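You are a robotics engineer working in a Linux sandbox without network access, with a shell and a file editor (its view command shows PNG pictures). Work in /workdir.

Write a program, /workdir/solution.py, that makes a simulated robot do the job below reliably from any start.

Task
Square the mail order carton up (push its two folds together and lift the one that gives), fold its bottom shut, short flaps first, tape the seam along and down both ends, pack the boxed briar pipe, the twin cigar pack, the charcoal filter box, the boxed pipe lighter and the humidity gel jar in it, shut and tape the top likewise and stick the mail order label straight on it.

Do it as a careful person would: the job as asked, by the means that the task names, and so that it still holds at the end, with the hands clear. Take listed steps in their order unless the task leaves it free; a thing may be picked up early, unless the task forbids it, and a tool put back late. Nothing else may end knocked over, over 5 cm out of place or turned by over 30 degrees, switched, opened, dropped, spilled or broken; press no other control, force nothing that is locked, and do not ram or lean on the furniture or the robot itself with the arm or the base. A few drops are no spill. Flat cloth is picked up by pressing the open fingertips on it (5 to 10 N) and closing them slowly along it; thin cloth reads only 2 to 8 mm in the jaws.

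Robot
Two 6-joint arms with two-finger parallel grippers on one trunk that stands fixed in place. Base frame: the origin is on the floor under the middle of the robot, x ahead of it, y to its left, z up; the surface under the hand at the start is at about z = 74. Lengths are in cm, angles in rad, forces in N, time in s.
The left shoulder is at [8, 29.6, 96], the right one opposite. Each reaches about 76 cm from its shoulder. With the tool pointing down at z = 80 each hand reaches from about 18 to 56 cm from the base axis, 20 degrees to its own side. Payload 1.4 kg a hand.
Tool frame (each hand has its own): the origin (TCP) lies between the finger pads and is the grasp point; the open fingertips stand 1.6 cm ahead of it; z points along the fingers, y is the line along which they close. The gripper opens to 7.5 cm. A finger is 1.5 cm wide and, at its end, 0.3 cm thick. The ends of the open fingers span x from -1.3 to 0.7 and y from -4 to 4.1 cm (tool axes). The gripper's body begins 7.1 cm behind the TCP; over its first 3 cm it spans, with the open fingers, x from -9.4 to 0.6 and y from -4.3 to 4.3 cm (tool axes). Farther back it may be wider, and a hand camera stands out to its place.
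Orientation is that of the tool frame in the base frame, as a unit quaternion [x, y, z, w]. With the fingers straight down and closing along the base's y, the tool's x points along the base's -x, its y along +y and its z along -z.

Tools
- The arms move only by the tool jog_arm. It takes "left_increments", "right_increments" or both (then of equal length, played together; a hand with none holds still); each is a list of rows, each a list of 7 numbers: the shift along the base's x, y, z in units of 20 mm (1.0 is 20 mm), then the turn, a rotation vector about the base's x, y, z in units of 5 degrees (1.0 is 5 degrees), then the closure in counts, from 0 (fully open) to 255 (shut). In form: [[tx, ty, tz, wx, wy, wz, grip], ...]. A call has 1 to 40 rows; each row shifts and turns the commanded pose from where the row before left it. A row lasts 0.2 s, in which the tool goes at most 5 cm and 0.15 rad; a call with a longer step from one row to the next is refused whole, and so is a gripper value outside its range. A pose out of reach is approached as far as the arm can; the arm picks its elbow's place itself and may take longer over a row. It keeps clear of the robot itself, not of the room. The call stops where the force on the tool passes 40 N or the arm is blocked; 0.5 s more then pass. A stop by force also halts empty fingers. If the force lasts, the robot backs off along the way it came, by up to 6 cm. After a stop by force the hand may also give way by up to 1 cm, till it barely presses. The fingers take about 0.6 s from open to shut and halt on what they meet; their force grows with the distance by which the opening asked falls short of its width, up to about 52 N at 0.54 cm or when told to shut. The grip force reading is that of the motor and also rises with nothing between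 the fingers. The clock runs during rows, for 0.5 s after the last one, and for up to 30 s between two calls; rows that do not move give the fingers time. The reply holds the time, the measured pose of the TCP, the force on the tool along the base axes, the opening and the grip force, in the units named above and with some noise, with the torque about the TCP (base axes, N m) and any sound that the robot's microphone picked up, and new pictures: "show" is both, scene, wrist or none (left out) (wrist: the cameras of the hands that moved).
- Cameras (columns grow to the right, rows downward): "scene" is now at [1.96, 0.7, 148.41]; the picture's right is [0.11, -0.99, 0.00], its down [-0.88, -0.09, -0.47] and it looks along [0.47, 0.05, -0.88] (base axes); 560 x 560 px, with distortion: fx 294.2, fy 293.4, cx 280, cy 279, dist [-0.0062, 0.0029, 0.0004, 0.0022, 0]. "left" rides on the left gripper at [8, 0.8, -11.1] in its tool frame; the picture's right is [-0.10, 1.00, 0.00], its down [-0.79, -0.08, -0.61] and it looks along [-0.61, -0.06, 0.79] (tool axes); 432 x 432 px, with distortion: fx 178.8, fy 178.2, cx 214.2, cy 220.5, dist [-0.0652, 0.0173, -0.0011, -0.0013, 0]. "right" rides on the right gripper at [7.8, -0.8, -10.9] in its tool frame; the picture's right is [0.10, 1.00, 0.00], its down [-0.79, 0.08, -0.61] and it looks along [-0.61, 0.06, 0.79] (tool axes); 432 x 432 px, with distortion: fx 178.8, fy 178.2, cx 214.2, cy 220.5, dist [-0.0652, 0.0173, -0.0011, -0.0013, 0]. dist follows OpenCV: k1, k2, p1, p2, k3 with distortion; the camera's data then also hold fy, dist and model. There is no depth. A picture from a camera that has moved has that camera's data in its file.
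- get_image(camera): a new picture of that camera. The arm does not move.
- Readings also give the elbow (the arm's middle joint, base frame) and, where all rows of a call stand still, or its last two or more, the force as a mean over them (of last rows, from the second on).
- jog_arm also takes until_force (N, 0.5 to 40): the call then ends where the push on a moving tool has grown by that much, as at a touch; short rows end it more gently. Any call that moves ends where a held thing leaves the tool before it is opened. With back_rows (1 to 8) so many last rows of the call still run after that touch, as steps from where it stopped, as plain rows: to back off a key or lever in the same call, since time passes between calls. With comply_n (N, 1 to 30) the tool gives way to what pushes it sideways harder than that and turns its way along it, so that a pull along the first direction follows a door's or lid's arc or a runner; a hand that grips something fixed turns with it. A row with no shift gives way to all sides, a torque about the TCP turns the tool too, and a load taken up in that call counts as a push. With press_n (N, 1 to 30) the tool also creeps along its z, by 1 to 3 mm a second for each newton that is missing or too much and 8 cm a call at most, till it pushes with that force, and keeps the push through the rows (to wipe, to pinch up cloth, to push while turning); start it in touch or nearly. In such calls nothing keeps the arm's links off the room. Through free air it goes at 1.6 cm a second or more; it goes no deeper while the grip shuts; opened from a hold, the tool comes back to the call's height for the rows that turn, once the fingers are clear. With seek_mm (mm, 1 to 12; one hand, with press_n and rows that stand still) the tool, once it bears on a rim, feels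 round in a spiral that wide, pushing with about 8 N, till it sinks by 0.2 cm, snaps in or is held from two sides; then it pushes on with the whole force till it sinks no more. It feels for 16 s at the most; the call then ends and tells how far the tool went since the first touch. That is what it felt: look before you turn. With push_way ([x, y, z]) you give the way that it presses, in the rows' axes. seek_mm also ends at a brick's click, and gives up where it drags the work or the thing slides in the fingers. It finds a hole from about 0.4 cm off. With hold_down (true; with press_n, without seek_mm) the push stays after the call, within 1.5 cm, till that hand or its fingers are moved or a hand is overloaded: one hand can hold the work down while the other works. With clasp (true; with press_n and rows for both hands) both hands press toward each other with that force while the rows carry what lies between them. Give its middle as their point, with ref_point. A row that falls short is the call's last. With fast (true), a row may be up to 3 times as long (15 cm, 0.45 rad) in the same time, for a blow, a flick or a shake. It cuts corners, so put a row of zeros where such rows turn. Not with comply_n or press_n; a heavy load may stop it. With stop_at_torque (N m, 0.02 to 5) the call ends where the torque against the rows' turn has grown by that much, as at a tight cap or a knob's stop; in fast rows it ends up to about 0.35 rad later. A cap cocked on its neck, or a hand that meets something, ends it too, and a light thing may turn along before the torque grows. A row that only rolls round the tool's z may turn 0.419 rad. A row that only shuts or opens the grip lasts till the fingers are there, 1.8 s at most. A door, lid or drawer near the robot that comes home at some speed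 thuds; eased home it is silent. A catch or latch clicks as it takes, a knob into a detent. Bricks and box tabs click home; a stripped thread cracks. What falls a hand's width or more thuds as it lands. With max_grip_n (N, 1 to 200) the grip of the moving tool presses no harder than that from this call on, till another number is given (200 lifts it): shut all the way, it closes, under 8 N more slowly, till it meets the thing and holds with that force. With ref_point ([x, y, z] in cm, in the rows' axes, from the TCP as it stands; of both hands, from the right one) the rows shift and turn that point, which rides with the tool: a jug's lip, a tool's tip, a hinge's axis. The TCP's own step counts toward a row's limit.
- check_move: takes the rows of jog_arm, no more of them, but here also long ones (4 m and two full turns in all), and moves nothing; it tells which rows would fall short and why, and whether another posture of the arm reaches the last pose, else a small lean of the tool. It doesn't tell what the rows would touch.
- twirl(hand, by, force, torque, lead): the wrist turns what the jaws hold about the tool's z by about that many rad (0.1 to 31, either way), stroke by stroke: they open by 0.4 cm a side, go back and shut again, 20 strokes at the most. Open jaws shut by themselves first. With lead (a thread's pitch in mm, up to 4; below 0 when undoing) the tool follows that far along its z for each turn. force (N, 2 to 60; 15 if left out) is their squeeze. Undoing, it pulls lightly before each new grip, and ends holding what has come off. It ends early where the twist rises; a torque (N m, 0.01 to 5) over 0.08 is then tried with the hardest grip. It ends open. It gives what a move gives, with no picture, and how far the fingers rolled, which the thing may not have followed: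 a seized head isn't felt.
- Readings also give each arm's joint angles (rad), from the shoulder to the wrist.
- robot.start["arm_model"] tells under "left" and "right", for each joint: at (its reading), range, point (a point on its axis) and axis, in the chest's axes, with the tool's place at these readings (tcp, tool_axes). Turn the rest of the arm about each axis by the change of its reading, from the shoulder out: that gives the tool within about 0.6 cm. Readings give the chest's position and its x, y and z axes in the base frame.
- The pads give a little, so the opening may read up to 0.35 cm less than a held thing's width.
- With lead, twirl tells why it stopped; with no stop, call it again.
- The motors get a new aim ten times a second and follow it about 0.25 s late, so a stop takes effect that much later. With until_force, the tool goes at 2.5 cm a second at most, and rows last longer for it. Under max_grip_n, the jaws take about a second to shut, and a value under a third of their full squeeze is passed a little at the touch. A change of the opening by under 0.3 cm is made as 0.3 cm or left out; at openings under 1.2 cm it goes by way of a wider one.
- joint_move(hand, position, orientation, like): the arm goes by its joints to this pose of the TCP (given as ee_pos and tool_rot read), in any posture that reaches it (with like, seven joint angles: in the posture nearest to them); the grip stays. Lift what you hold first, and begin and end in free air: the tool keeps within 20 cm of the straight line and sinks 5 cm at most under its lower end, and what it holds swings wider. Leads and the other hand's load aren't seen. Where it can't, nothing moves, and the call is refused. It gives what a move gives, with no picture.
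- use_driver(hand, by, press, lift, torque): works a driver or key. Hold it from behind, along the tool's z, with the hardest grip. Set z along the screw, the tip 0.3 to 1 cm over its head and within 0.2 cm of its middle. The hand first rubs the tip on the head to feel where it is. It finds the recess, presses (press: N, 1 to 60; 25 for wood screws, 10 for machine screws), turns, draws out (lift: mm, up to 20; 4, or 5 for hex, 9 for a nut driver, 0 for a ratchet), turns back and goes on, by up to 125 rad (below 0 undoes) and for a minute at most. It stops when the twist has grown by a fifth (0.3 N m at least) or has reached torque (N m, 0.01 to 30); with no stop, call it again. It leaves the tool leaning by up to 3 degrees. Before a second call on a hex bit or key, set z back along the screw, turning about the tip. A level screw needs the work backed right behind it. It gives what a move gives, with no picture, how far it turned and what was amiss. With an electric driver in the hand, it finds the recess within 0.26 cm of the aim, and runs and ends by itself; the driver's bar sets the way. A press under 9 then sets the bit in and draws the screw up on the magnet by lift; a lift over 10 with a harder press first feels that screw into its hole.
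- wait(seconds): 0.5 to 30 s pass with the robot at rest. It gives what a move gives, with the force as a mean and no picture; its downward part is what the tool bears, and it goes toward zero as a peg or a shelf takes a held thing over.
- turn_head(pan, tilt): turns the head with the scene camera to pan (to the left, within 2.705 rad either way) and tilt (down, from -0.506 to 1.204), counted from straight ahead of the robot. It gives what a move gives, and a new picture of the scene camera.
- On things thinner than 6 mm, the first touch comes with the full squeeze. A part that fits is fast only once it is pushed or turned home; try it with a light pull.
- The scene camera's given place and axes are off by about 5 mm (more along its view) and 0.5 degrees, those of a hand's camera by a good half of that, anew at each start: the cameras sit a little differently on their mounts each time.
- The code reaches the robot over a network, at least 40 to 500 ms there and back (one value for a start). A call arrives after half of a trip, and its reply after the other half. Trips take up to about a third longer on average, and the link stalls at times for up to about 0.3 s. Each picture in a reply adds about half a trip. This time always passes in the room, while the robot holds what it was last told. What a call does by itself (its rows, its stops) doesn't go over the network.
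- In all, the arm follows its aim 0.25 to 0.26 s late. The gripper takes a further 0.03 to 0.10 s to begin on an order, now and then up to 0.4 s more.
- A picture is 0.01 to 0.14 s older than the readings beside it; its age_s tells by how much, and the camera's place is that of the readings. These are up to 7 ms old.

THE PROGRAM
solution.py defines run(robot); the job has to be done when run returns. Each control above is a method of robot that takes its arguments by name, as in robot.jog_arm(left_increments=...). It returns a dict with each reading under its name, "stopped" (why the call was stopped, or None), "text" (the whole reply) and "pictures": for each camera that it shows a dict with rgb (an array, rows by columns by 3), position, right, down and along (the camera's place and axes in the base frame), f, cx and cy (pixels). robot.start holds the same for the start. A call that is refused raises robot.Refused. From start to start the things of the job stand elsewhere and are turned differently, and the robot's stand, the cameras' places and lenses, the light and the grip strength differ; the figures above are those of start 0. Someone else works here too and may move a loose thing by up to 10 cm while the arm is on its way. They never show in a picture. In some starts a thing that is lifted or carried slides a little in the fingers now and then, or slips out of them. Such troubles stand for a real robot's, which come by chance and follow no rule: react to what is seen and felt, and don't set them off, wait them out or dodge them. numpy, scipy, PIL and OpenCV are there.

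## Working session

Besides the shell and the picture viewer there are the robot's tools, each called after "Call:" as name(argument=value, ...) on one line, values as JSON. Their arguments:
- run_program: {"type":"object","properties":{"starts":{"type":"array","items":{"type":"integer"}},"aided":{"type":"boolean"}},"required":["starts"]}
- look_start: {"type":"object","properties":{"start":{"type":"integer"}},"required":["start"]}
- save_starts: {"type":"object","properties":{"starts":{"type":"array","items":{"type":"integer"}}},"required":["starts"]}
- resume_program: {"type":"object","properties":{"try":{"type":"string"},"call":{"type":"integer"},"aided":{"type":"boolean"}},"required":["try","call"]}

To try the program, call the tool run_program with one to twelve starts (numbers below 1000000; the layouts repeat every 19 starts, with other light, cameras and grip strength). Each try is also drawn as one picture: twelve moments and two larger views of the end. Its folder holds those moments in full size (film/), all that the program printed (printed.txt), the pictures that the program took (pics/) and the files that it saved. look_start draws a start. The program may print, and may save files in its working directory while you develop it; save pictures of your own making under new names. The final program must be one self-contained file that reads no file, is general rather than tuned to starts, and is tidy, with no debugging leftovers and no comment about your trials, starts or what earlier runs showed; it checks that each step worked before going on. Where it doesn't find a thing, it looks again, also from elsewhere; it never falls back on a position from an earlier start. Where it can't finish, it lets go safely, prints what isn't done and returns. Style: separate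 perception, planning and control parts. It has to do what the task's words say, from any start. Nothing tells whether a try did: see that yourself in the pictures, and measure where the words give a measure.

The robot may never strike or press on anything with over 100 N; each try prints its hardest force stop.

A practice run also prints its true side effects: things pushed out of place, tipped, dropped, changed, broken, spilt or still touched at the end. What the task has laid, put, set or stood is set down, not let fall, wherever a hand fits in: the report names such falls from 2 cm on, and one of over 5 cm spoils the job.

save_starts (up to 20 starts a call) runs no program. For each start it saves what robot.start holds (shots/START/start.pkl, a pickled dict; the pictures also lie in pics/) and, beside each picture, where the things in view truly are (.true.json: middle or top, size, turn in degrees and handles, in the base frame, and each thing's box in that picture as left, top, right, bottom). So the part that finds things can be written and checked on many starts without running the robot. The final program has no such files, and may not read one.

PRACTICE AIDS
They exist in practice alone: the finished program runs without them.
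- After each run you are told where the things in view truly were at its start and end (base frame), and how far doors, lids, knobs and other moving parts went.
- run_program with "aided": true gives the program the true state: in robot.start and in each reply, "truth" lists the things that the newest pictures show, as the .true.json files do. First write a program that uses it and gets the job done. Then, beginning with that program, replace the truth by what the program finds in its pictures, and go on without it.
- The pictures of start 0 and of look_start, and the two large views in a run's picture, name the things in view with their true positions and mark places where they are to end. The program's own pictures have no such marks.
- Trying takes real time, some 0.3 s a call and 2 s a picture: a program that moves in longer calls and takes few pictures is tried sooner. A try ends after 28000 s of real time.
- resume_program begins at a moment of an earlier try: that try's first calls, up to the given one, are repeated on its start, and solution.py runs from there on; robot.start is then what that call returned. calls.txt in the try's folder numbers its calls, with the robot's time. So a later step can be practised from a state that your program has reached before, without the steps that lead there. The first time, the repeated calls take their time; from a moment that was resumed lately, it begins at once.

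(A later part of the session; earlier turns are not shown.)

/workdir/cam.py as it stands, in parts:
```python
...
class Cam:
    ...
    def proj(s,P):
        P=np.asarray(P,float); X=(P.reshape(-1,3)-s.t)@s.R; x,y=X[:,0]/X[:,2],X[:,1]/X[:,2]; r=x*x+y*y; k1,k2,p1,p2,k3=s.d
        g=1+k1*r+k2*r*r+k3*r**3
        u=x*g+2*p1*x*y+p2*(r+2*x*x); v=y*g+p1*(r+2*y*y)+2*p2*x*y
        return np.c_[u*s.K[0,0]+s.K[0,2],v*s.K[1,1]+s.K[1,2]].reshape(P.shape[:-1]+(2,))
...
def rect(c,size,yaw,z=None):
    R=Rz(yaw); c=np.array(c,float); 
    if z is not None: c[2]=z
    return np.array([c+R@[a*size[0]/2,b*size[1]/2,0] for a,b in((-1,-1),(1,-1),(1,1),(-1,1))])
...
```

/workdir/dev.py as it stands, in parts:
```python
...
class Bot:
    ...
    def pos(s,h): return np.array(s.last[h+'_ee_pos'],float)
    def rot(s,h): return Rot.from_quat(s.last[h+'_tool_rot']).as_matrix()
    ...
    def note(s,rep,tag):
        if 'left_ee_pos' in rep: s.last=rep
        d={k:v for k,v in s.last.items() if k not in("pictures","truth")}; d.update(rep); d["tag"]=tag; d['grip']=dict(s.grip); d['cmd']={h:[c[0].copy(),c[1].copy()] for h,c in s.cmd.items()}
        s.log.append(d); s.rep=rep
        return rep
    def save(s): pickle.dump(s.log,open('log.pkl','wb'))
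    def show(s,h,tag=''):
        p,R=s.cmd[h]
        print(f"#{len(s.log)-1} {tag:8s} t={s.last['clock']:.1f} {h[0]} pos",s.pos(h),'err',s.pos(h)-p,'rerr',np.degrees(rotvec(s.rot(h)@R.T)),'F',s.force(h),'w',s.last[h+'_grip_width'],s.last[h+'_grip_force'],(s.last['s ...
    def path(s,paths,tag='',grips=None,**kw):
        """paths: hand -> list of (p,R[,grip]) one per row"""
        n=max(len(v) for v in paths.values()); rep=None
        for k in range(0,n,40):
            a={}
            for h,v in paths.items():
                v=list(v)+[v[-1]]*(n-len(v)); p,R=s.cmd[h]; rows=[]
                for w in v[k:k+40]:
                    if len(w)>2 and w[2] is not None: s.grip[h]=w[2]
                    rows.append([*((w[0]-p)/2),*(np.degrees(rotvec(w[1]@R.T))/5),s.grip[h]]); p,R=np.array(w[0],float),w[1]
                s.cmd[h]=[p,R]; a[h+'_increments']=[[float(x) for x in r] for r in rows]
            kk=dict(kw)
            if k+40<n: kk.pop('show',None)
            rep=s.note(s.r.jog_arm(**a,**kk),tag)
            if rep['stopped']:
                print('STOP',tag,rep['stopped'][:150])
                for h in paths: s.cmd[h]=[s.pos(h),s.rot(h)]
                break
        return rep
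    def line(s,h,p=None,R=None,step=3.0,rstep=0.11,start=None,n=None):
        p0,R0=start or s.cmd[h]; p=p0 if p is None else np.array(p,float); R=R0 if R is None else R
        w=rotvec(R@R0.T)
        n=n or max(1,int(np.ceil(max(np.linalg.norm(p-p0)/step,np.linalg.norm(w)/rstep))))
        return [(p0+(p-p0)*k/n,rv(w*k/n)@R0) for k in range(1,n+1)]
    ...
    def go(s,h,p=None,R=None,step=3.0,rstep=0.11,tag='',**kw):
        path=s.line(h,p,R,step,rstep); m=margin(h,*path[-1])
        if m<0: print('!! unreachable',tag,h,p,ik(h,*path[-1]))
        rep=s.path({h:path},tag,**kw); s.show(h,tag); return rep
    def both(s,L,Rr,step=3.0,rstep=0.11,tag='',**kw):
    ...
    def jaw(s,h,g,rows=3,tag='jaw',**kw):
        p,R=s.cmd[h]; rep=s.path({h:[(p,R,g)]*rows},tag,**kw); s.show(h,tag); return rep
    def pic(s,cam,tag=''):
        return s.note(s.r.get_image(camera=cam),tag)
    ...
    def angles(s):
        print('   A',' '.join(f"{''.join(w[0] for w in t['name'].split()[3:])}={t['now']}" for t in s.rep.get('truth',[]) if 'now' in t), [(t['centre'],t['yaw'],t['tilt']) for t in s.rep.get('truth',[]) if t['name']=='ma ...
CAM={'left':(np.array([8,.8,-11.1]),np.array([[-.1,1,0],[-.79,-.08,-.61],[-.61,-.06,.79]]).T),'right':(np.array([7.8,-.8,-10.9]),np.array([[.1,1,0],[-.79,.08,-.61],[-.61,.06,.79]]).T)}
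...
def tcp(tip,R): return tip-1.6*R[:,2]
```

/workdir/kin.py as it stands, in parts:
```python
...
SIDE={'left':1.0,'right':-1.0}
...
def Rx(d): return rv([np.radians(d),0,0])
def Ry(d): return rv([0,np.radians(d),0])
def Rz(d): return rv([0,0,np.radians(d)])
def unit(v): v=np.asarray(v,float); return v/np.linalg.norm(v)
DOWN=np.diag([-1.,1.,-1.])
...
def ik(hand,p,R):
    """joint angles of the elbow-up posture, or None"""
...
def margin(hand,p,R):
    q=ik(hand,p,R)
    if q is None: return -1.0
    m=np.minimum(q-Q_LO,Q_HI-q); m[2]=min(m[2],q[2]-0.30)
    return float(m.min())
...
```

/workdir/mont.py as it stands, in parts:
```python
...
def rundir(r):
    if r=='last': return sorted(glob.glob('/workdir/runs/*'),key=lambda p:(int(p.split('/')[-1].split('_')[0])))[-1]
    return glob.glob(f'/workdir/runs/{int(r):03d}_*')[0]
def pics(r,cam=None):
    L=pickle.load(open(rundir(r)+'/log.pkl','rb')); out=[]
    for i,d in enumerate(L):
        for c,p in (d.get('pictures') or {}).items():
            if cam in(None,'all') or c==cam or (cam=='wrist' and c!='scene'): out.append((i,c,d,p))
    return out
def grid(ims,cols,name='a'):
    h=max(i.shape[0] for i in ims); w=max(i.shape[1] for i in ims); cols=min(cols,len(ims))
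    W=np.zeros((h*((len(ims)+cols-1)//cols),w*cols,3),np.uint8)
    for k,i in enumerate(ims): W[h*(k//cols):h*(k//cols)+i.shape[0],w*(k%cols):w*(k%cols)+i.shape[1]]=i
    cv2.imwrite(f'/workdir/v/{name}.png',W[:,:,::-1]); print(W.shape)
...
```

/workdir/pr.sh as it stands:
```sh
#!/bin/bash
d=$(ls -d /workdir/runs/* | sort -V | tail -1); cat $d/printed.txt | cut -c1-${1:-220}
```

View /workdir/v/a.png

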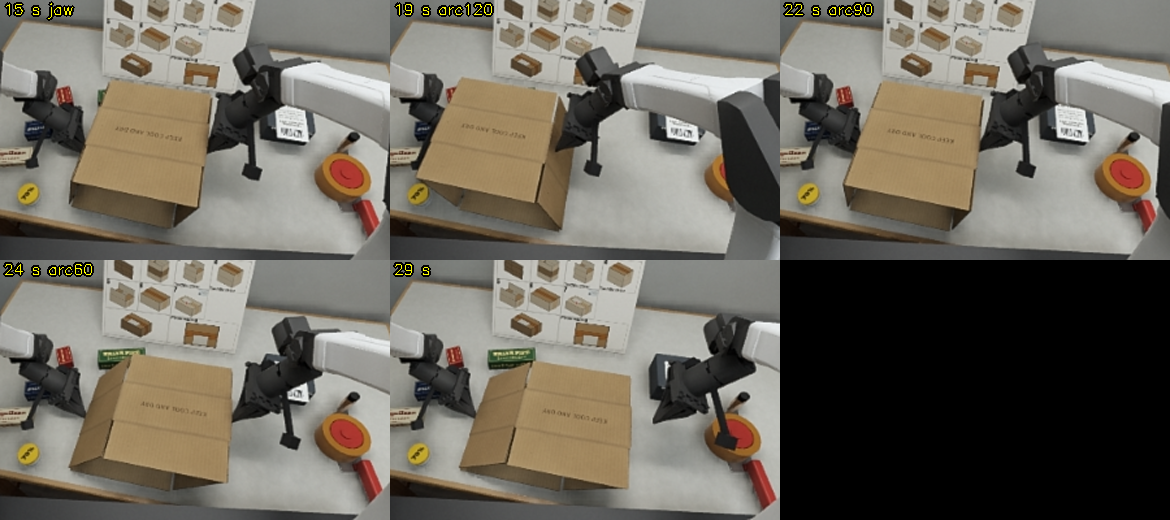

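```bash
cd /workdir
cat > fitgun.py <<'EOF'
from mont import *; from cam import *
from scipy.optimize import least_squares
P=pics(3,'right')
# hand-picked pixels (montage coords /1.5, zoom crops /6)
def m(k,x,y): return (k,(x-648*((k-1)%3))/1.5,(y-450*((k-1)//3))/1.5)
crops={2:(150,100,0,0),4:(110,100,600,0),5:(180,125,1200,0),6:(160,105,0,600),7:(40,60,600,600),1:(130,140,1200,600)}
def c(k,x,y): a=crops[k]; return (k,a[0]+(x-a[2])/6-.42,a[1]+(y-a[3])/6-.42)
obs={'roller':[c(2,240,415),c(4,765,308),c(5,1507,445),c(6,372,1073),c(7,808,983),c(1,1463,1000)],
'blade':[c(4,896,395),c(6,322,948),c(7,915,925)],
'bladeroot':[c(6,260,992),c(7,842,873)],
'hub':[m(1,331,192),m(2,1062,42),m(3,1600,284),m(4,367,701),m(5,916,646),m(6,1441,622)],
'plateR':[m(1,356,80),m(3,1630,158),m(5,826,509)],
'lab0':[m(1,411,302),m(2,1173,231),m(7,277,1053)],'lab1':[m(1,492,320),m(2,1281,265),m(7,396,1083),m(8,820,1138)],
'lab2':[m(2,1174,394),m(7,352,1210),m(5,1160,744)],'lab3':[m(2,1088,376),m(7,271,1196)],
'car':[m(1,481,313),m(3,1769,377),m(7,415,1100),m(8,836,1120)],'car2':[m(8,1174,1135),m(4,488,773)]}
lab=rect([48.9,-35.1,81.5],[7.6,11.4],-98); car=rect(np.array([37,3.4,75.3])+Rz(-98)@[8.3,0,0],[41.6,27.2],-98)
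names=list(obs); cams={k:Cam(P[k][3]) for k in range(1,9)}; base={k:(cams[k].t.copy(),cams[k].R.copy()) for k in cams}
fix={}
for n in names:
    k,x,y=obs[n][0]; p=cams[k].onz([x,y],81.5 if n.startswith('lab') else 75.3)
    if n.startswith('lab'): fix[n]=lab[np.argmin(np.linalg.norm(lab-p,axis=1))]
    if n.startswith('car'): fix[n]=car[np.argmin(np.linalg.norm(car-p,axis=1))]
x0=np.concatenate([np.zeros(54)]+[cams[obs[n][0][0]].onz(obs[n][0][1:],78) for n in names])
def f(x):
    r=[x[48:51]*10,x[51:54]]
    for k in cams:
        e=x[6*k-6:6*k]; t,R=base[k]; cams[k].t=t+e[3:]+R@x[51:54]; cams[k].R=rv(e[:3])@R@rv(x[48:51]); r+=[e[:3]/.03,e[3:]/.5]
    for i,n in enumerate(names):
        p=x[54+3*i:57+3*i]
        if n in fix: r.append((p-fix[n])/.15)
        for k,a,b in obs[n]: r.append(cams[k].proj(p)-[a,b])
    return np.concatenate(r)
s=least_squares(f,x0); np.set_printoptions(precision=2,suppress=True); print(s.cost); f(s.x)
for i,n in enumerate(names): print(n,Rz(-2)@(s.x[54+3*i:57+3*i]-[32,-47,74]))
ims=[]
for k,z in((1,79.3),(3,78.3),(2,79.3)):
    C=cams[k]; X,Y=np.meshgrid(np.arange(-17,17,.04),np.arange(8,-8,-.04)); W=np.stack([X,Y,X*0+z-74],-1)@Rz(2).T+[32,-47,74]
    uv=C.proj(W).astype(np.float32); im=cv2.remap(C.rgb,uv[...,0],uv[...,1],cv2.INTER_CUBIC)
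    for g in range(-16,17,2): cv2.line(im,(int((g+17)/.04),0),(int((g+17)/.04),700),(255,0,0) if g==0 else (0,160,255),1)
    for g in range(-8,8,2): cv2.line(im,(0,int((g+8)/.04)),(900,int((g+8)/.04)),(255,0,0) if g==0 else (0,160,255),1)
    ims.append(im)
grid(ims[:2],2)
EOF
python3 fitgun.py
```

```text
366.0501622730681
roller [15.71 -6.2   0.9 ]
blade [14.24 -3.29  1.22]
bladeroot [13.13 -3.97  1.82]
hub [2.51 1.62 1.2 ]
plateR [-7.12  4.35 -4.43]
lab0 [11.12  8.38  7.36]
lab1 [12.53 15.85  7.49]
lab2 [23.11 13.68  7.9 ]
lab3 [22.25  6.84  7.36]
car [15.35 19.42  1.4 ]
car2 [-11.83  23.81   1.22]
(400, 1700, 3)
```

View /workdir/v/a.png

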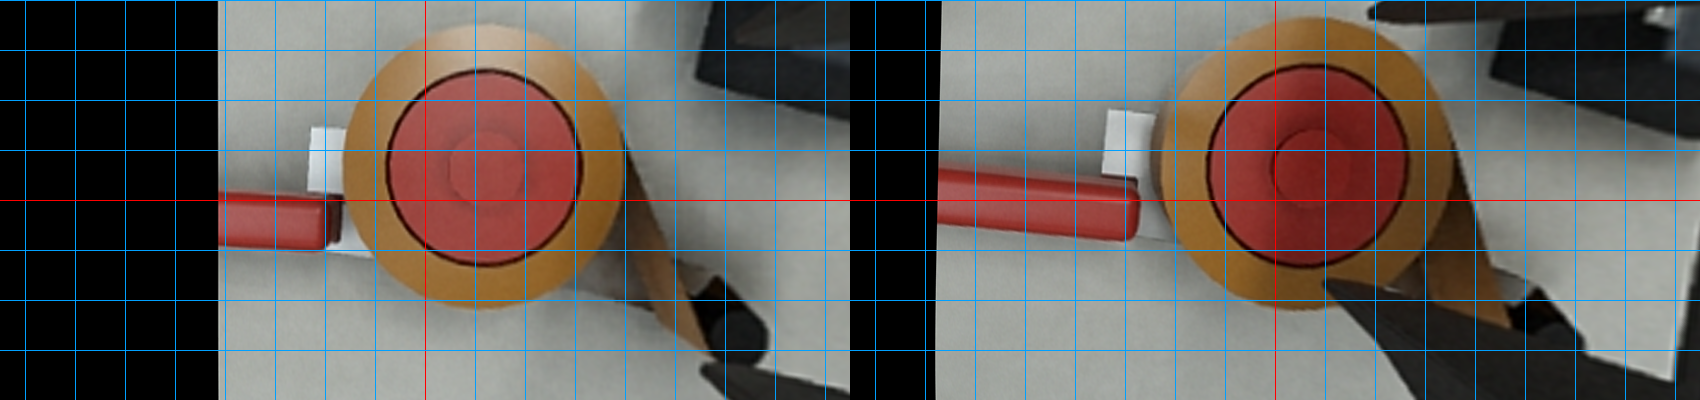

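```bash
cd /workdir; python3 - <<'EOF'
s=open('fitgun.py').read()
s=s.replace("s=least_squares(f,x0);","s=least_squares(f,x0,loss='cauchy',f_scale=1.5);")
s=s.replace("print(n,Rz(-2)@(s.x[54+3*i:57+3*i]-[32,-47,74]))","print(n,Rz(-2)@(s.x[54+3*i:57+3*i]-[32,-47,74]),[(k,round(float(np.linalg.norm(cams[k].proj(s.x[54+3*i:57+3*i])-[a,b])),1)) for k,a,b in obs[n]])")
s+="\nprint(np.degrees(s.x[48:51]),s.x[51:54]); print(np.degrees(s.x[:48].reshape(8,6)[:,:3]),s.x[:48].reshape(8,6)[:,3:])"
open('fitgun.py','w').write(s)
EOF
python3 fitgun.py
```

```text
30.68296788027981
roller [13.94 -5.59  4.91] [(2, 0.6), (4, 0.3), (5, 0.5), (6, 0.3), (7, 0.5), (1, 0.8)]
blade [12.88 -2.98  4.94] [(4, 0.3), (6, 0.6), (7, 0.4)]
bladeroot [11.93 -3.74  5.25] [(6, 0.0), (7, 0.1)]
hub [3.12 0.82 4.92] [(1, 0.4), (2, 0.2), (3, 0.8), (4, 0.3), (5, 0.3), (6, 0.3)]
plateR [-4.5   2.6  -0.76] [(1, 0.6), (3, 0.5), (5, 0.1)]
lab0 [10.98  8.25  7.49] [(1, 0.8), (2, 0.3), (7, 0.2)]
lab1 [12.41 15.96  7.48] [(1, 0.4), (2, 0.5), (7, 0.6), (8, 0.3)]
lab2 [23.51 14.22  7.62] [(2, 1.5), (7, 0.8), (5, 115.5)]
lab3 [22.25  6.66  7.45] [(2, 0.8), (7, 0.8)]
car [15.23 19.18  1.29] [(1, 0.5), (3, 0.4), (7, 1.1), (8, 0.3)]
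car2 [-11.66  23.91   1.29] [(8, 0.1), (4, 0.1)]
(400, 1700, 3)
[ 2.69 -1.05  0.7 ] [ 0.43  0.24 -0.64]
[[-0.14  0.02  0.13]
 [-0.5   1.66  0.48]
 [ 0.45  0.35 -0.18]
 [ 0.93  3.59  0.19]
 [-0.6   0.54 -1.21]
 [-0.54  0.56  0.47]
 [-0.95 -0.09 -0.25]
 [ 0.3   1.18  0.43]] [[-0.18  0.03  0.13]
 [ 0.52  0.1   0.06]
 [-0.36  0.21 -0.03]
 [-0.17  0.04  0.13]
 [-0.12  0.02  0.06]
 [-0.3  -0.39 -0.56]
 [ 0.14 -0.14  0.15]
 [-0.16 -0.33 -0.04]]
```

```bash
cd /workdir; cat > search1.py <<'EOF'
from kin import *
import itertools
Z=np.array([0,0,1.])
ROLLER=np.array([14.15,-5.1,0]); 
def gun_pose(c,t,phi):
    a=np.radians(phi); X=-(np.cos(a)*t+np.sin(a)*Z); Y=-np.sin(a)*t+np.cos(a)*Z
    G=np.c_[X,Y,np.cross(X,Y)]; return c-G@ROLLER,G
def tool(o,G,alpha,gx=-6.5,flip=False):
    Rg=Ry(-alpha)@DOWN
    if flip: Rg=Rg@Rz(180)
    return o+G@[gx,-1.8,0],G@Rg
def evalu(cx,cy,tdeg,alpha,phi0=75,phi1=20,flip=False,verbose=False):
    t=Rz(tdeg)@[1,0,0]; worst=9; clear=99
    for top in (84.1,92.6):
        C=np.array([cx,cy,top])
        for s,dz,phi in ((-13.7,-5,phi0),(-12.5,1.2,phi0-5),(0,1.2,(phi0+phi1)/2),(12.5,1.2,phi1+5),(13.7,-5,phi1),(15,-7,phi1+25)):
            o,G=gun_pose(C+s*t+dz*Z,t,phi); p,R=tool(o,G,alpha,flip=flip)
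            m=margin('right',p,R); worst=min(worst,m)
            if m<0 and not verbose: return -1,0
            pts=[o+G@[-15.4,-1.8,0],p+R@[8,0,-12],p+R@[-4.4,0,-17]]
            for q in pts: clear=min(clear,max(q[0]-16,0) if q[2]<95 else 99,np.hypot(q[0]-6,q[1]+30)-8, np.hypot(q[0],q[1])-6)
            if verbose: print(top,s,p.round(1),ik('right',p,R))
    return worst,clear
if __name__=='__main__':
  np.set_printoptions(precision=2,suppress=True)
  for flip in (False,True):
    for phi0,phi1 in((75,25),(95,20)):
      res=[]
      for cx,cy,td,al in itertools.product((36,42,48),(-14,-7,0,7),range(60,260,15),(0,15,30,45)):
        w,c=evalu(cx,cy,td,al,phi0,phi1,flip)
        if w>0 and c>1: res.append((round(w,2),round(c,1),cx,cy,td,al))
      res.sort(reverse=True); print(flip,phi0,len(res)); 
      for r in res[:12]: print('  ',*r)
EOF
python3 search1.py
```

```text
False 75 0
False 95 0
True 75 13
   0.5 6.5 48 -7 105 0
   0.49 6.5 48 -14 105 0
   0.4 15.0 48 -14 90 0
   0.34 7.2 48 -14 105 15
   0.3 4.4 48 -14 120 30
   0.28 4.4 48 -7 120 30
   0.24 1.2 42 -14 105 15
   0.22 1.2 42 -7 105 15
   0.2 9.0 42 -14 90 0
   0.16 7.2 48 -7 105 15
   0.14 3.0 36 -7 90 0
   0.06 4.9 36 -14 75 0
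True 95 7
   0.48 6.2 48 -7 105 0
   0.48 6.2 48 -14 105 0
   0.38 15.0 48 -14 90 0
   0.32 6.9 48 -14 105 15
   0.17 9.0 42 -14 90 0
   0.02 3.0 36 -7 90 0
   0.02 3.0 36 -14 90 0
```

```bash
cd /workdir
python3 - <<'EOF'
s=open('/workdir/dev.py').read()
s+='''
import builtins
_out=open('out.txt','w') if '/runs/' in os.getcwd() else None
def print(*a,**k):
    builtins.print(*a,file=_out,flush=True)
'''
s=s.replace("""''.join(w[0] for w in t['name'].split()[3:])}={t['now']}" for t in s.rep.get('truth',[]) if 'now' in t)""","""''.join(w[0] for w in t['name'].split()[3:])}={t['now']:.0f}" for t in sorted(s.rep.get('truth',[]),key=lambda t:t['name'].split()[::-1]) if 'now' in t and (abs(t['now'])>1.5) and 'back wall' not in t['name'])""")
open('/workdir/dev.py','w').write(s)
EOF
sed -i 's/printed.txt/out.txt/' pr.sh
cat > solution.py <<'EOF'
import sys; sys.path.insert(0,'/workdir')
from dev import *
def run(robot):
    b=Bot(robot,(6,26))
    c=np.array([37.1,6,74]); F=Rz(-9); u=F@[0,-1,0]; v=F@[1,0,0]; z=Z
    H=c+12.5*u+.5*z
    def arc(a,push=1.0):
        R=F@Rx(min(60,90-a/2))@DOWN; t=np.radians(a); corner=H+17*(np.cos(t)*u+np.sin(t)*z)
        bis=-(np.cos(t/2)*u+np.sin(t/2)*z)
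        return tcp(corner+bis*(2/np.tan(t/2)+push),R),R
    b.grip['right']=120
    b.go('right',*arc(45,-7)); b.go('right',*arc(45,-1),step=1,show='scene'); b.angles()
    a0=45
    for a1 in (70,90,105,'L',120,135,150,135,120,105,90):
        if a1=='L':
            b.go('left',b.cmd['left'][0]-12*u+6*z); b.angles(); continue
        b.path({'right':[arc(a,1.5 if a1>a0 else 0.3) for a in np.linspace(a0,a1,9)[1:]]},f'arc{a1}',show='scene' if a1 in(105,150,90) else 'none'); b.show('right'); b.angles(); a0=a1
    b.go('right',*arc(80,-8)); b.angles()
    b.note(robot.wait(seconds=3),'wait'); b.angles()
    b.pic('scene')
    b.save()
EOF
```

```text
(no output)
```

Call:
resume_program(try="runs/006_start9", call=26, aided=true)

```text
start 9: the program crashed; ended at 69 s after 7 calls; force stops 0; side effects: wc carton right is still touched; wc carton back is still touched; picture: runs/007_start9/film.png
truly, at the start (base frame, cm): mail order carton middle [37.0, 3.4, 74.2], turned -98.0 degrees; boxed briar pipe middle [58.5, 10.2, 75.9], turned -84.0 degrees; mail order carton inside top [32.6, 4.0, 82.8], turned -98.0 degrees; twin cigar pack middle [38.0, 39.1, 75.3], turned -84.0 degrees; charcoal filter box middle [46.7, 32.5, 75.7], turned 101.0 degrees; boxed pipe lighter middle [58.4, 27.5, 75.4], turned 21.0 degrees; humidity gel jar middle [27.9, 29.9, 75.9], turned -30.0 degrees; mail order label middle [48.9, -35.1, 81.5], turned -98.0 degrees; red tape gun middle [32.0, -47.0, 76.9], turned 2.0 degrees; label feeder middle [51.5, -35.4, 77.7], turned -98.0 degrees; mail order carton right wall middle [34.2, -17.4, 74.5], turned to 2.0 degrees (shut 90.0, open 0.0); mail order carton right bottom flap middle [25.2, -16.2, 74.5],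 turned to -0.0 degrees (shut 90.0, open 0.0); mail order carton back wall middle [34.7, -13.4, 75.2], turned to 178.0 degrees (shut 90.0, open 0.0); mail order carton back bottom flap middle [25.4, -12.1, 75.2], turned to 0.0 degrees (shut 90.0, open 0.0); mail order carton back top flap middle [44.0, -14.7, 75.2], turned to 0.0 degrees (shut 90.0, open 0.0)
truly, at the end (base frame, cm): mail order carton middle [38.7, 9.9, 74.2], turned -99.0 degrees; boxed briar pipe middle [58.5, 10.2, 75.9], turned -84.0 degrees; mail order carton inside top [34.3, 10.6, 82.8], turned -99.0 degrees; twin cigar pack middle [38.0, 39.1, 75.3], turned -84.0 degrees; charcoal filter box middle [46.7, 32.5, 75.7], turned 101.0 degrees; boxed pipe lighter middle [58.4, 27.5, 75.4], turned 21.0 degrees; humidity gel jar middle [27.9, 29.9, 75.9], turned -30.0 degrees; mail order label middle [48.9, -35.1, 81.5], turned -98.0 degrees; mail order carton right wall middle [36.8, -2.3, 82.9], turned to 92.0 degrees (shut 90.0, open 0.0); mail order carton left wall middle [40.8, 22.8, 82.9], turned to 92.0 degrees (shut 90.0, open 0.0); mail order carton right top flap middle [45.7, -3.7, 82.9], turned to -0.0 degrees (shut 90.0, open 0.0); mail order carton back wall middle [38.8, 10.5, 91.5], turned to 88.0 degrees (shut 90.0, open 0.0); mail order carton right bottom flap middle [27.9, -0.9, 82.9], turned to -0.0 degrees (shut 90.0, open 0.0); mail order carton left top flap middle [49.6, 21.3, 82.9], turned to 0.5 degrees (shut 90.0, open 0.0); mail order carton left bottom flap middle [31.9, 24.2, 82.9], turned to 0.0 degrees (shut 90.0, open 0.0); mail order carton back top flap middle [48.1, 9.1, 91.5], turned to 0.1 degrees (shut 90.0, open 0.0)
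truly, parts that move: mail order carton right wall turns from 90 (shut) to 0 (open) degrees: 2 at the start, 2 to 110.8 on the way, 92 at the end; mail order carton right bottom flap turns from 90 (shut) to 0 (open) degrees: -0 at the start, -0 to -0 on the way, -0 at the end; mail order carton back wall turns from 90 (shut) to 0 (open) degrees: 178 at the start, 69.2 to 178 on the way, 88 at the end; mail order carton back bottom flap turns from 90 (shut) to 0 (open) degrees: 0 at the start, 0 to 0 on the way, 0 at the end; mail order carton back top flap turns from 90 (shut) to 0 (open) degrees: 0 at the start, 0 to 0.1 on the way, 0.1 at the end; mail order carton left wall turns from 90 (shut) to 0 (open) degrees: 35.5 at the start, 35.5 to 110.8 on the way, 92 at the end; mail order carton left top flap turns from 90 (shut) to 0 (open) degrees: 0 at the start, 0 to 0.5 on the way, 0.5 at the end; mail order carton left bottom flap turns from 90 (shut) to 0 (open) degrees: 0 at the start, 0 to 0 on the way, 0 at the end
Traceback (most recent call last):
  File "solution.py", line 17, in run
    b.path({'right':[arc(a,1.5 if a1>a0 else 0.3) for a in np.linspace(a0,a1,9)[1:]]},f'arc{a1}',show='scene' if a1 in(105,150,90) else 'none'); b.show('right'); b.angles(); a0=a1
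    ~~~~~~^^^^^^^^^^^^^^^^^^^^^^^^^^^^^^^^^^^^^^^^^^^^^^^^^^^^^^^^^^^^^^^^^^^^^^^^^^^^^^^^^^^^^^^^^^^^^^^^^^^^^^^^^^^^^^^^^^^^^^^^^^^^^^^^^^^^^
  File "/workdir/dev.py", line 43, in path
    rep=s.note(s.r.jog_arm(**a,**kk),tag)
               ~~~~~~~~~~~^^^^^^^^^^
Refused: row 1 steps farther than a row can; nothing moved
```

```bash
cd /workdir; ./pr.sh 150 ; python3 mont.py last scene 4 1.2 170,200,470,400 0:
```

```text
#27          t=57.5 r pos [ 32.66 -21.28  88.31] err [-0.07  0.29  0.16] rerr [-0.7  -0.08  0.05] F [0.7 0.  1.5] w 4.0 0.0 
#28          t=60.1 r pos [ 33.55 -16.27  85.99] err [-0.05 -0.18  0.13] rerr [-0.39 -0.6  -0.23] F [ 0.  -1.1  3.1] w 3.96 0.2 
   A lw=40 rw=40 [([37.3, 6.5, 74.2], -99.0, 0)]
#29          t=62.6 r pos [ 34.95 -11.57  89.19] err [ 0.36 -1.71  0.3 ] rerr [ 0.32 -0.36 -2.05] F [ -4.6 -17.6   3.9] w 4.29 29.6 
   A lw=44 rw=44 [([38.7, 9.1, 75.1], -99.0, 4)]
#30          t=64.9 r pos [36.16 -7.27 92.22] err [ 0.81 -2.25  2.06] rerr [ 1.29 -1.21 -1.52] F [ -4.7 -20.3  11.1] w 5.48 53.1 
   A lw=63 rw=63 [([38.9, 9.0, 75.2], -98.0, 4)]
STOP arc105 stopped in row 5 (right hand): the held thing left the tool; the commanded pose is now the measured one
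#31          t=67.0 r pos [36.44 -1.83 92.78] err [0. 0. 0.] rerr [0. 0. 0.] F [ 0.2 -0.6  0.5] w 3.89 0.2 stopped in row 5 (right hand): the held thi
   A lw=96 rw=96 [([38.7, 8.9, 74.3], -99.0, 1)]
#32          t=68.9 l pos [42.59 33.66 81.4 ] err [1.54 2.93 0.28] rerr [ 4.47 -3.05  2.3 ] F [-6.9 -2.8  0.6] w 0.0 38.9 
   A lw=92 rw=92 [([38.7, 9.9, 74.2], -99.0, 0)]Traceback (most recent call last):
  File "/workdir/mont.py", line 22, in <module>
    P=pics(a[0],a[1]); cols=int(a[2] or 4); sc=float(a[3] or 1)
  File "/workdir/mont.py", line 8, in pics
    L=pickle.load(open(rundir(r)+'/log.pkl','rb')); out=[]
                  ~~~~^^^^^^^^^^^^^^^^^^^^^^^^^^^
FileNotFoundError: [Errno 2] No such file or directory: '/workdir/runs/007_start9/log.pkl'
```

View /workdir/v/a.png

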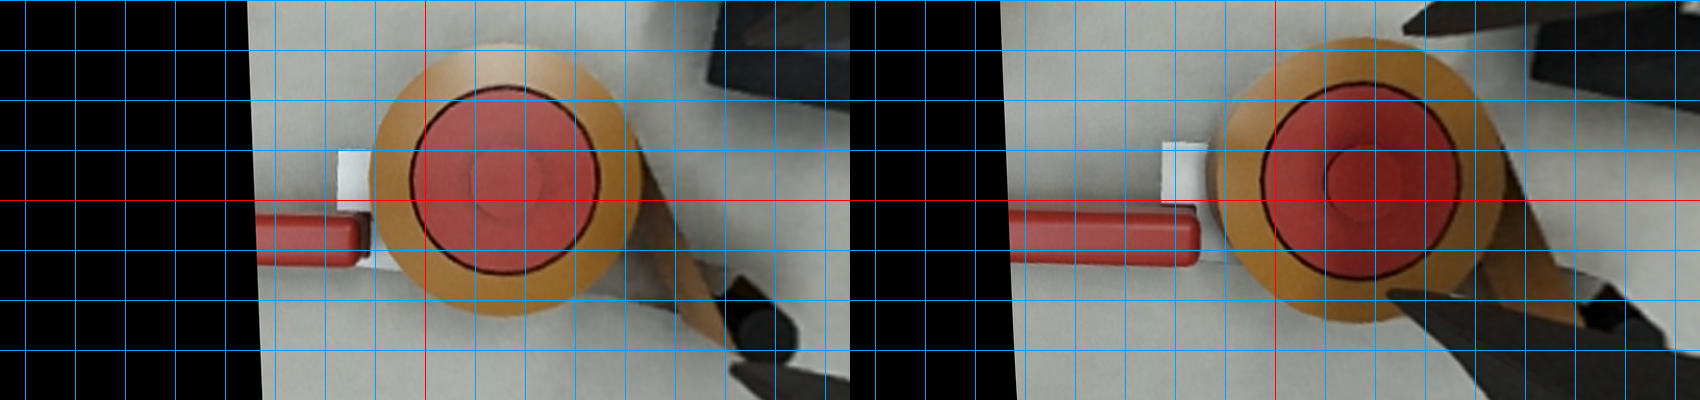

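```bash
cd /workdir; python3 - <<'EOF'
s=open('/workdir/dev.py').read()
s=s.replace("for h in paths: s.cmd[h]=[s.pos(h),s.rot(h)]","for h in SIDE: s.cmd[h]=[s.pos(h),s.rot(h)]\n                s.log[-1]['cmd']={h:list(c) for h,c in s.cmd.items()}")
s=s.replace("""        n=max(len(v) for v in paths.values()); rep=None""","""        lead=max(len(s.line(h,v[0][0],v[0][1],4.0,0.14)) for h,v in paths.items())
        if lead>1: paths={h:s.line(h,v[0][0],v[0][1],n=lead)[:-1]+list(v) for h,v in paths.items()}
        n=max(len(v) for v in paths.values()); rep=None""")
s+='''
def main(f,resume=None):
    def run(robot):
        b=Bot(robot,resume)
        try: f(b)
        except Exception:
            import traceback; builtins.print(traceback.format_exc()[-700:])
        b.save()
    return run
'''
open('/workdir/dev.py','w').write(s)
EOF
cat > solution.py <<'EOF'
import sys; sys.path.insert(0,'/workdir')
from dev import *
def f(b):
    c=np.array([37.,3.4,74]); F=Rz(-8); u=F@[0,-1,0]; v=F@[1,0,0]; z=Z
    H=c+12.5*u+.5*z
    def arc(a,push=0,rin=0):
        tau=np.interp(a,[0,45,90,120,150],[35,10,-25,-42,-52]); R=F@Rx(tau)@DOWN; t=np.radians(a)
        corner=H+(17-rin)*(np.cos(t)*u+np.sin(t)*z); d=np.interp(a,[0,20,60],[1,1.5,2.5])
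        dg=unit(c-12.5*u-corner)
        return tcp(corner+d*R[:,2]-0.7*R[:,1]*np.sign(-R[:,1]@u)+push*dg,R),R
    L0,RL=b.cmd['left']
    b.path({'right':[arc(a,a/20*4.5) for a in np.linspace(0,20,11)],'left':[(L0+u*k*.4,RL) for k in range(11)]},'a20',show='scene'); b.show('left'); b.show('right'); b.angles()
    b.jaw('right',255,5); b.angles()
    b.path({'right':[arc(a,np.interp(a,[20,60],[4.5,1])) for a in np.linspace(20,60,16)],'left':[(L0+u*(4-k*.2),RL) for k in range(16)]},'a60',show='scene'); b.show('left'); b.show('right'); b.angles()
    a0=60
    for a1 in (90,105,'L',120,135,150,135,120,105,90):
        if a1=='L':
            b.go('left',b.cmd['left'][0]-14*u+6*z); b.angles(); continue
        b.path({'right':[arc(a,1 if a1>a0 else 0,1.5 if a1>a0 else .5) for a in np.linspace(a0,a1,9)[1:]]},f'arc{a1}',show='scene' if a1 in(105,150,90) else 'none'); b.show('right'); b.angles(); a0=a1
    b.go('right',*arc(80,-8)); b.angles()
    b.note(b.r.wait(seconds=3),'wait'); b.angles()
    b.pic('scene')
run=main(f,(5,10))
EOF
```

```text
(no output)
```

Call:
resume_program(try="runs/005_start9", call=10, aided=true)

```text
start 9: the program ran to its end; ended at 50 s after 16 calls; force stops 0; side effects: none; picture: runs/008_start9/film.png
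truly, at the start (base frame, cm): mail order carton middle [37.0, 3.4, 74.2], turned -98.0 degrees; boxed briar pipe middle [58.5, 10.2, 75.9], turned -84.0 degrees; mail order carton inside top [32.6, 4.0, 82.8], turned -98.0 degrees; twin cigar pack middle [38.0, 39.1, 75.3], turned -84.0 degrees; charcoal filter box middle [46.7, 32.5, 75.7], turned 101.0 degrees; boxed pipe lighter middle [58.4, 27.5, 75.4], turned 21.0 degrees; humidity gel jar middle [27.9, 29.9, 75.9], turned -30.0 degrees; mail order label middle [48.9, -35.1, 81.5], turned -98.0 degrees; red tape gun middle [32.0, -47.0, 76.9], turned 2.0 degrees; label feeder middle [51.5, -35.4, 77.7], turned -98.0 degrees; mail order carton right wall middle [34.2, -17.4, 74.5], turned to 2.0 degrees (shut 90.0, open 0.0); mail order carton right bottom flap middle [25.2, -16.2, 74.5], turned to -0.0 degrees (shut 90.0, open 0.0); mail order carton back wall middle [34.7, -13.4, 75.2], turned to 178.0 degrees (shut 90.0, open 0.0); mail order carton back bottom flap middle [25.4, -12.1, 75.2], turned to 0.0 degrees (shut 90.0, open 0.0); mail order carton back top flap middle [44.0, -14.7, 75.2], turned to 0.0 degrees (shut 90.0, open 0.0)
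truly, at the end (base frame, cm): mail order carton middle [38.7, 10.0, 74.2], turned -96.0 degrees; boxed briar pipe middle [58.5, 10.2, 75.9], turned -84.0 degrees; mail order carton inside top [34.2, 10.5, 82.8], turned -96.0 degrees; twin cigar pack middle [38.0, 39.1, 75.3], turned -84.0 degrees; charcoal filter box middle [46.7, 32.5, 75.7], turned 101.0 degrees; boxed pipe lighter middle [58.4, 27.5, 75.4], turned 21.0 degrees; humidity gel jar middle [27.9, 29.9, 75.9], turned -30.0 degrees; mail order label middle [48.9, -35.1, 81.5], turned -98.0 degrees; mail order carton left wall middle [39.2, 14.9, 78.3], turned to 26.0 degrees (shut 90.0, open 0.0); mail order carton left top flap middle [48.1, 14.0, 78.3], turned to -0.0 degrees (shut 90.0, open 0.0); mail order carton left bottom flap middle [30.2, 15.9, 78.3], turned to 0.0 degrees (shut 90.0, open 0.0); mail order carton front bottom flap middle [29.3, 11.0, 74.2], turned to 0.6 degrees (shut 90.0, open 0.0); red tape gun middle [32.0, -47.0, 76.9], turned 2.0 degrees; mail order carton right wall middle [36.6, -10.1, 77.9], turned to 26.0 degrees (shut 90.0, open 0.0); mail order carton right bottom flap middle [27.6, -9.2, 77.9], turned to -0.0 degrees (shut 90.0, open 0.0); label feeder middle [51.5, -35.4, 77.7], turned -98.0 degrees
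truly, parts that move: mail order carton right wall turns from 90 (shut) to 0 (open) degrees: 2 at the start, 2 to 85 on the way, 26 at the end; mail order carton right bottom flap turns from 90 (shut) to 0 (open) degrees: -0 at the start, -0 to -0 on the way, -0 at the end; mail order carton back wall turns from 90 (shut) to 0 (open) degrees: 178 at the start, 95 to 178 on the way, 154 at the end; mail order carton back bottom flap turns from 90 (shut) to 0 (open) degrees: 0 at the start, 0 to 0 on the way, 0 at the end; mail order carton back top flap turns from 90 (shut) to 0 (open) degrees: 0 at the start, 0 to 0 on the way, 0 at the end; mail order carton left wall turns from 90 (shut) to 0 (open) degrees: 2 at the start, 2 to 85 on the way, 26 at the end; mail order carton left top flap turns from 90 (shut) to 0 (open) degrees: 0 at the start, 0 to 0 on the way, -0 at the end; mail order carton left bottom flap turns from 90 (shut) to 0 (open) degrees: 0 at the start, 0 to 0 on the way, 0 at the end
```

```bash
cd /workdir; ./pr.sh 150 ; python3 mont.py last scene 4 1.2 170,200,470,400 1:
```

```text
#11          t=21.9 l pos [40.38 15.79 75.13] err [2.04 2.85 0.01] rerr [ 3.39 -2.92  3.02] F [ 3.9 13.9  5.6] w 0.0 39.3 
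#11          t=21.9 r pos [ 31.54 -25.43  77.53] err [-2.02 -4.36 -1.91] rerr [-11.19   3.68  -0.69] F [ -1.9 -13.8  -2.3] w 0.0 38.8 
   A lw=2 rw=2 [([36.8, 3.3, 74.6], -100.0, 2)]
#12 jaw      t=23.8 r pos [ 31.53 -25.43  77.53] err [-2.03 -4.36 -1.91] rerr [-11.19   3.68  -0.69] F [ -2.6 -13.6  -2.4] w 0.0 39.1 
   A lw=2 rw=2 [([36.8, 3.3, 74.6], -100.0, 2)]
#13          t=27.7 l pos [40.17 17.24 75.1 ] err [ 1.41  1.33 -0.02] rerr [ 3.12 -3.06  0.86] F [-2.   4.7  3. ] w 0.0 38.1 
#13          t=27.7 r pos [ 31.74 -21.71  88.52] err [-2.36 -4.5   0.59] rerr [-9.97  4.73  0.45] F [ -3.7 -10.4   1.7] w 0.0 38.2 
   A lw=2 rw=2 [([37.0, 5.0, 78.0], -100.0, 18)]
#14          t=30.1 r pos [36.21 -9.88 91.8 ] err [ 0.97 -0.73  2.86] rerr [ 0.76 -4.54  3.7 ] F [-10.9 -11.7   9.2] w 0.0 38.9 
   A lw=84 rw=84 [([38.2, 4.2, 74.3], -93.0, 1)]
#15          t=31.1 r pos [36.21 -9.88 91.8 ] err [ 0.43 -4.6   3.29] rerr [ 9.21 -5.44  4.02] F [ -9.  -10.8  10. ] w 0.0 38.5 
   A lw=84 rw=84 [([38.2, 4.2, 74.3], -93.0, 1)]
#16          t=33.2 l pos [40.99 29.61 81.27] err [ 0.28 -0.16  0.15] rerr [-0.03 -0.28  0.42] F [-6.6 -2.8  1.4] w 0.0 38.6 
   A lw=83 rw=83 [([38.2, 4.2, 74.2], -93.0, 0)]
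#17          t=34.1 r pos [36.27 -9.42 91.85] err [-0.02 -7.78  4.76] rerr [17.86 -6.65  4.81] F [-10.  -10.5  10.6] w 0.0 38.1 
   A lw=85 rw=85 [([38.2, 4.2, 74.2], -93.0, 0)]
#18          t=35.2 r pos [36.6  -9.04 91.62] err [ -0.14 -10.56   6.89] rerr [22.55 -7.96  5.11] F [-7.4 -8.  13.3] w 0.0 38.6 
   A lw=81 rw=81 [([38.4, 5.7, 74.2], -93.0, 0)]
#19          t=36.3 r pos [36.59 -8.75 91.64] err [ -0.49 -12.74   9.97] rerr [27.63 -8.61  5.8 ] F [-11.7 -12.8  13.1] w 0.0 39.2 
   A lw=82 rw=82 [([38.4, 5.8, 74.2], -93.0, 0)]
#20          t=37.4 r pos [36.6  -9.01 91.63] err [ -0.13 -10.46   5.56] rerr [22.17 -8.26  5.51] F [-2.3 -5.4 12.7] w 0.0 38.2 
   A lw=81 rw=81 [([38.4, 5.8, 74.2], -93.0, 0)]
#21          t=39.7 r pos [ 34.3  -11.81  90.91] err [-1.95 -9.89  2.32] rerr [20.5  -3.32  0.11] F [ 3.2  3.9 -0.6] w 0.0 39.0 
   A lw=26 rw=26 [([38.7, 10.0, 74.2], -96.0, 0)]
#22          t=42.0 r pos [ 33.79 -15.66  92.49] err [-1.91 -9.84  2.42] rerr [20.74 -3.12 -0.02] F [ 2.5  2.2 -0.1] w 0.0 39.0 
   A lw=26 rw=26 [([38.7, 10.0, 74.2], -96.0, 0)]
#23          t=44.4 r pos [ 33.25 -19.79  92.81] err [-1.87 -9.81  2.33] rerr [20.75 -3.25 -0.2 ] F [3.5 1.7 0.9] w 0.0 39.1 
   A lw=26 rw=26 [([38.7, 10.0, 74.2], -96.0, 0)]
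#24          t=46.1 r pos [ 31.92 -29.27  96.92] err [-1.85 -9.7   2.13] rerr [20.69 -2.86 -0.62] F [ 0.   0.8 -1.6] w 0.0 39.1 
   A lw=26 rw=26 [([38.7, 10.0, 74.2], -96.0, 0)]
   A lw=26 rw=26 [([38.7, 10.0, 74.2], -96.0, 0)]
(480, 1440, 3)
```

View /workdir/v/a.png

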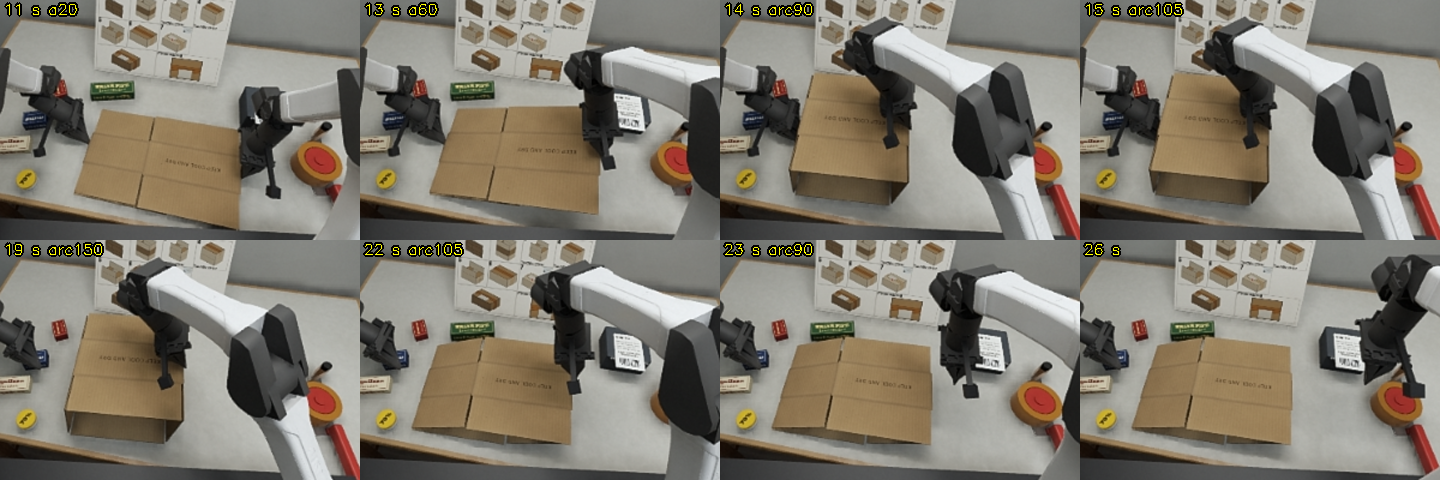

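```bash
cd /workdir; python3 -c "
from mont import *
L=pickle.load(open(rundir(8)+'/log.pkl','rb'))
for i in (14,15,17,19,20,21):
    d=L[i]; print(i,[l for l in d['text'].split('\n') if not l.startswith(('left_','right_','chest','head','clock'))], d['right_joint angles'],d['right_moment'])
print([k for k in L[15]])
"
```

```text
14 ["right joints allow a turn about the tool's z of: [1.047, 0.0]"] [0.663, 0.731, 0.0, 1.124, 1.524, 1.923, 0.799] [0.85, -1.25, 0.08]
15 ['right hand out of reach, approached as far as the arm can: row 1 (row 1: joint 4 at its end (1 is at the shoulder); short by 0.7 cm and 0.017 rad)', "right joints allow a turn about the tool's z of: [1.047, -0.175]"] [0.663, 0.731, 0.0, 1.124, 1.522, 1.923, 0.799] [0.83, -1.07, 0.04]
17 ['right hand out of reach, approached as far as the arm can: row 1 (row 1: joint 4 at its end (1 is at the shoulder); short by 0.3 cm and 0.017 rad)', "right joints allow a turn about the tool's z of: [1.047, -0.175]"] [0.674, 0.737, 0.0, 1.112, 1.522, 1.923, 0.799] [0.92, -1.28, 0.11]
19 ['right hand out of reach, approached as far as the arm can: row 2 (row 2: joint 4 at its end (1 is at the shoulder); short by 0.5 cm and 0.017 rad)', "right joints allow a turn about the tool's z of: [1.047, -0.175]"] [0.686, 0.756, 0.0, 1.084, 1.522, 1.936, 0.812] [1.22, -1.55, 0.05]
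20 ['right hand out of reach, approached as far as the arm can: row 1 (row 1: joint 4 at its end (1 is at the shoulder); short by 0.8 cm and 0.0 rad)', "right joints allow a turn about the tool's z of: [1.047, -0.175]"] [0.684, 0.754, 0.0, 1.091, 1.522, 1.944, 0.812] [0.92, -1.1, 0.11]
21 ["right joints allow a turn about the tool's z of: [1.222, -2.967]"] [0.614, 0.639, 0.0, 1.314, 1.442, 1.845, 0.791] [-0.07, -0.03, -0.03]
['stopped', 'text', 'clock', 'left_ee_pos', 'left_tool_rot', 'left_force', 'left_moment', 'left_grip_width', 'left_grip_force', 'left_joint angles', 'left_elbow', 'right_ee_pos', 'right_tool_rot', 'right_force', 'right_moment', 'right_grip_width', 'right_grip_force', 'right_joint angles', 'right_elbow', 'right hand out of reach, approached as far as the arm can', "right joints allow a turn about the tool's z of", 'chest position', 'chest axes', 'head pan, tilt', 'truth', 'pictures', 'tag', 'grip', 'cmd']
```

```bash
cd /workdir; python3 - <<'EOF'
s=open('/workdir/dev.py').read()
s=s.replace("""        n=max(len(v) for v in paths.values()); rep=None""","""        n=max(len(v) for v in paths.values()); rep=None
        for h,v in paths.items():
            m=[margin(h,w[0],w[1]) for w in v]; k=int(np.argmin(m))
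            if m[k]<0.05: print('!! margin',tag,h,k,len(v),round(m[k],2),v[k][0],ik(h,v[k][0],v[k][1]))""")
s=s.replace("""            if rep['stopped']:
""","""            far=[l for l in rep['text'].split('\\n') if 'out of reach' in l]
            if far and not rep['stopped']: rep['stopped']=far[0]
            if rep['stopped']:
""")
s=s.replace("""        if m<0: print('!! unreachable',tag,h,p,ik(h,*path[-1]))\n""","")
open('/workdir/dev.py','w').write(s)
EOF
cat > solution.py <<'EOF'
import sys; sys.path.insert(0,'/workdir')
from dev import *
def f(b):
    c=np.array([37,3.4,74]); F=Rz(-8); u=F@[0,-1,0]; v=F@[1,0,0]; z=Z
    RL=F@Rx(-45)@DOWN; RR=F@Rx(35)@DOWN
    H=c+12.5*u+.5*z
    def arc(a,r=15.8): a=np.radians(a); return tcp(H+r*(np.cos(a)*u+np.sin(a)*z),RR),RR
    def sweep(a0,a1):
        b.path({'right':[arc(a) for a in np.linspace(a0,a1,20)[1:]]},f'arc{a1}'); b.note(b.r.wait(seconds=1),'w'); b.angles()
    for k in range(2): b.note(b.r.wait(seconds=30),'wait'); b.angles()
    sweep(120,40); sweep(40,120); sweep(120,40); sweep(40,120); sweep(120,40)
    sweep(40,120); b.go('left',b.cmd['left'][0]-5*u,step=.3); b.angles(); 
    b.path({'right':[arc(a) for a in np.linspace(120,140,10)[1:]]},show='scene'); b.angles()
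run=main(f,(6,19))
EOF
```

```text
(no output)
```

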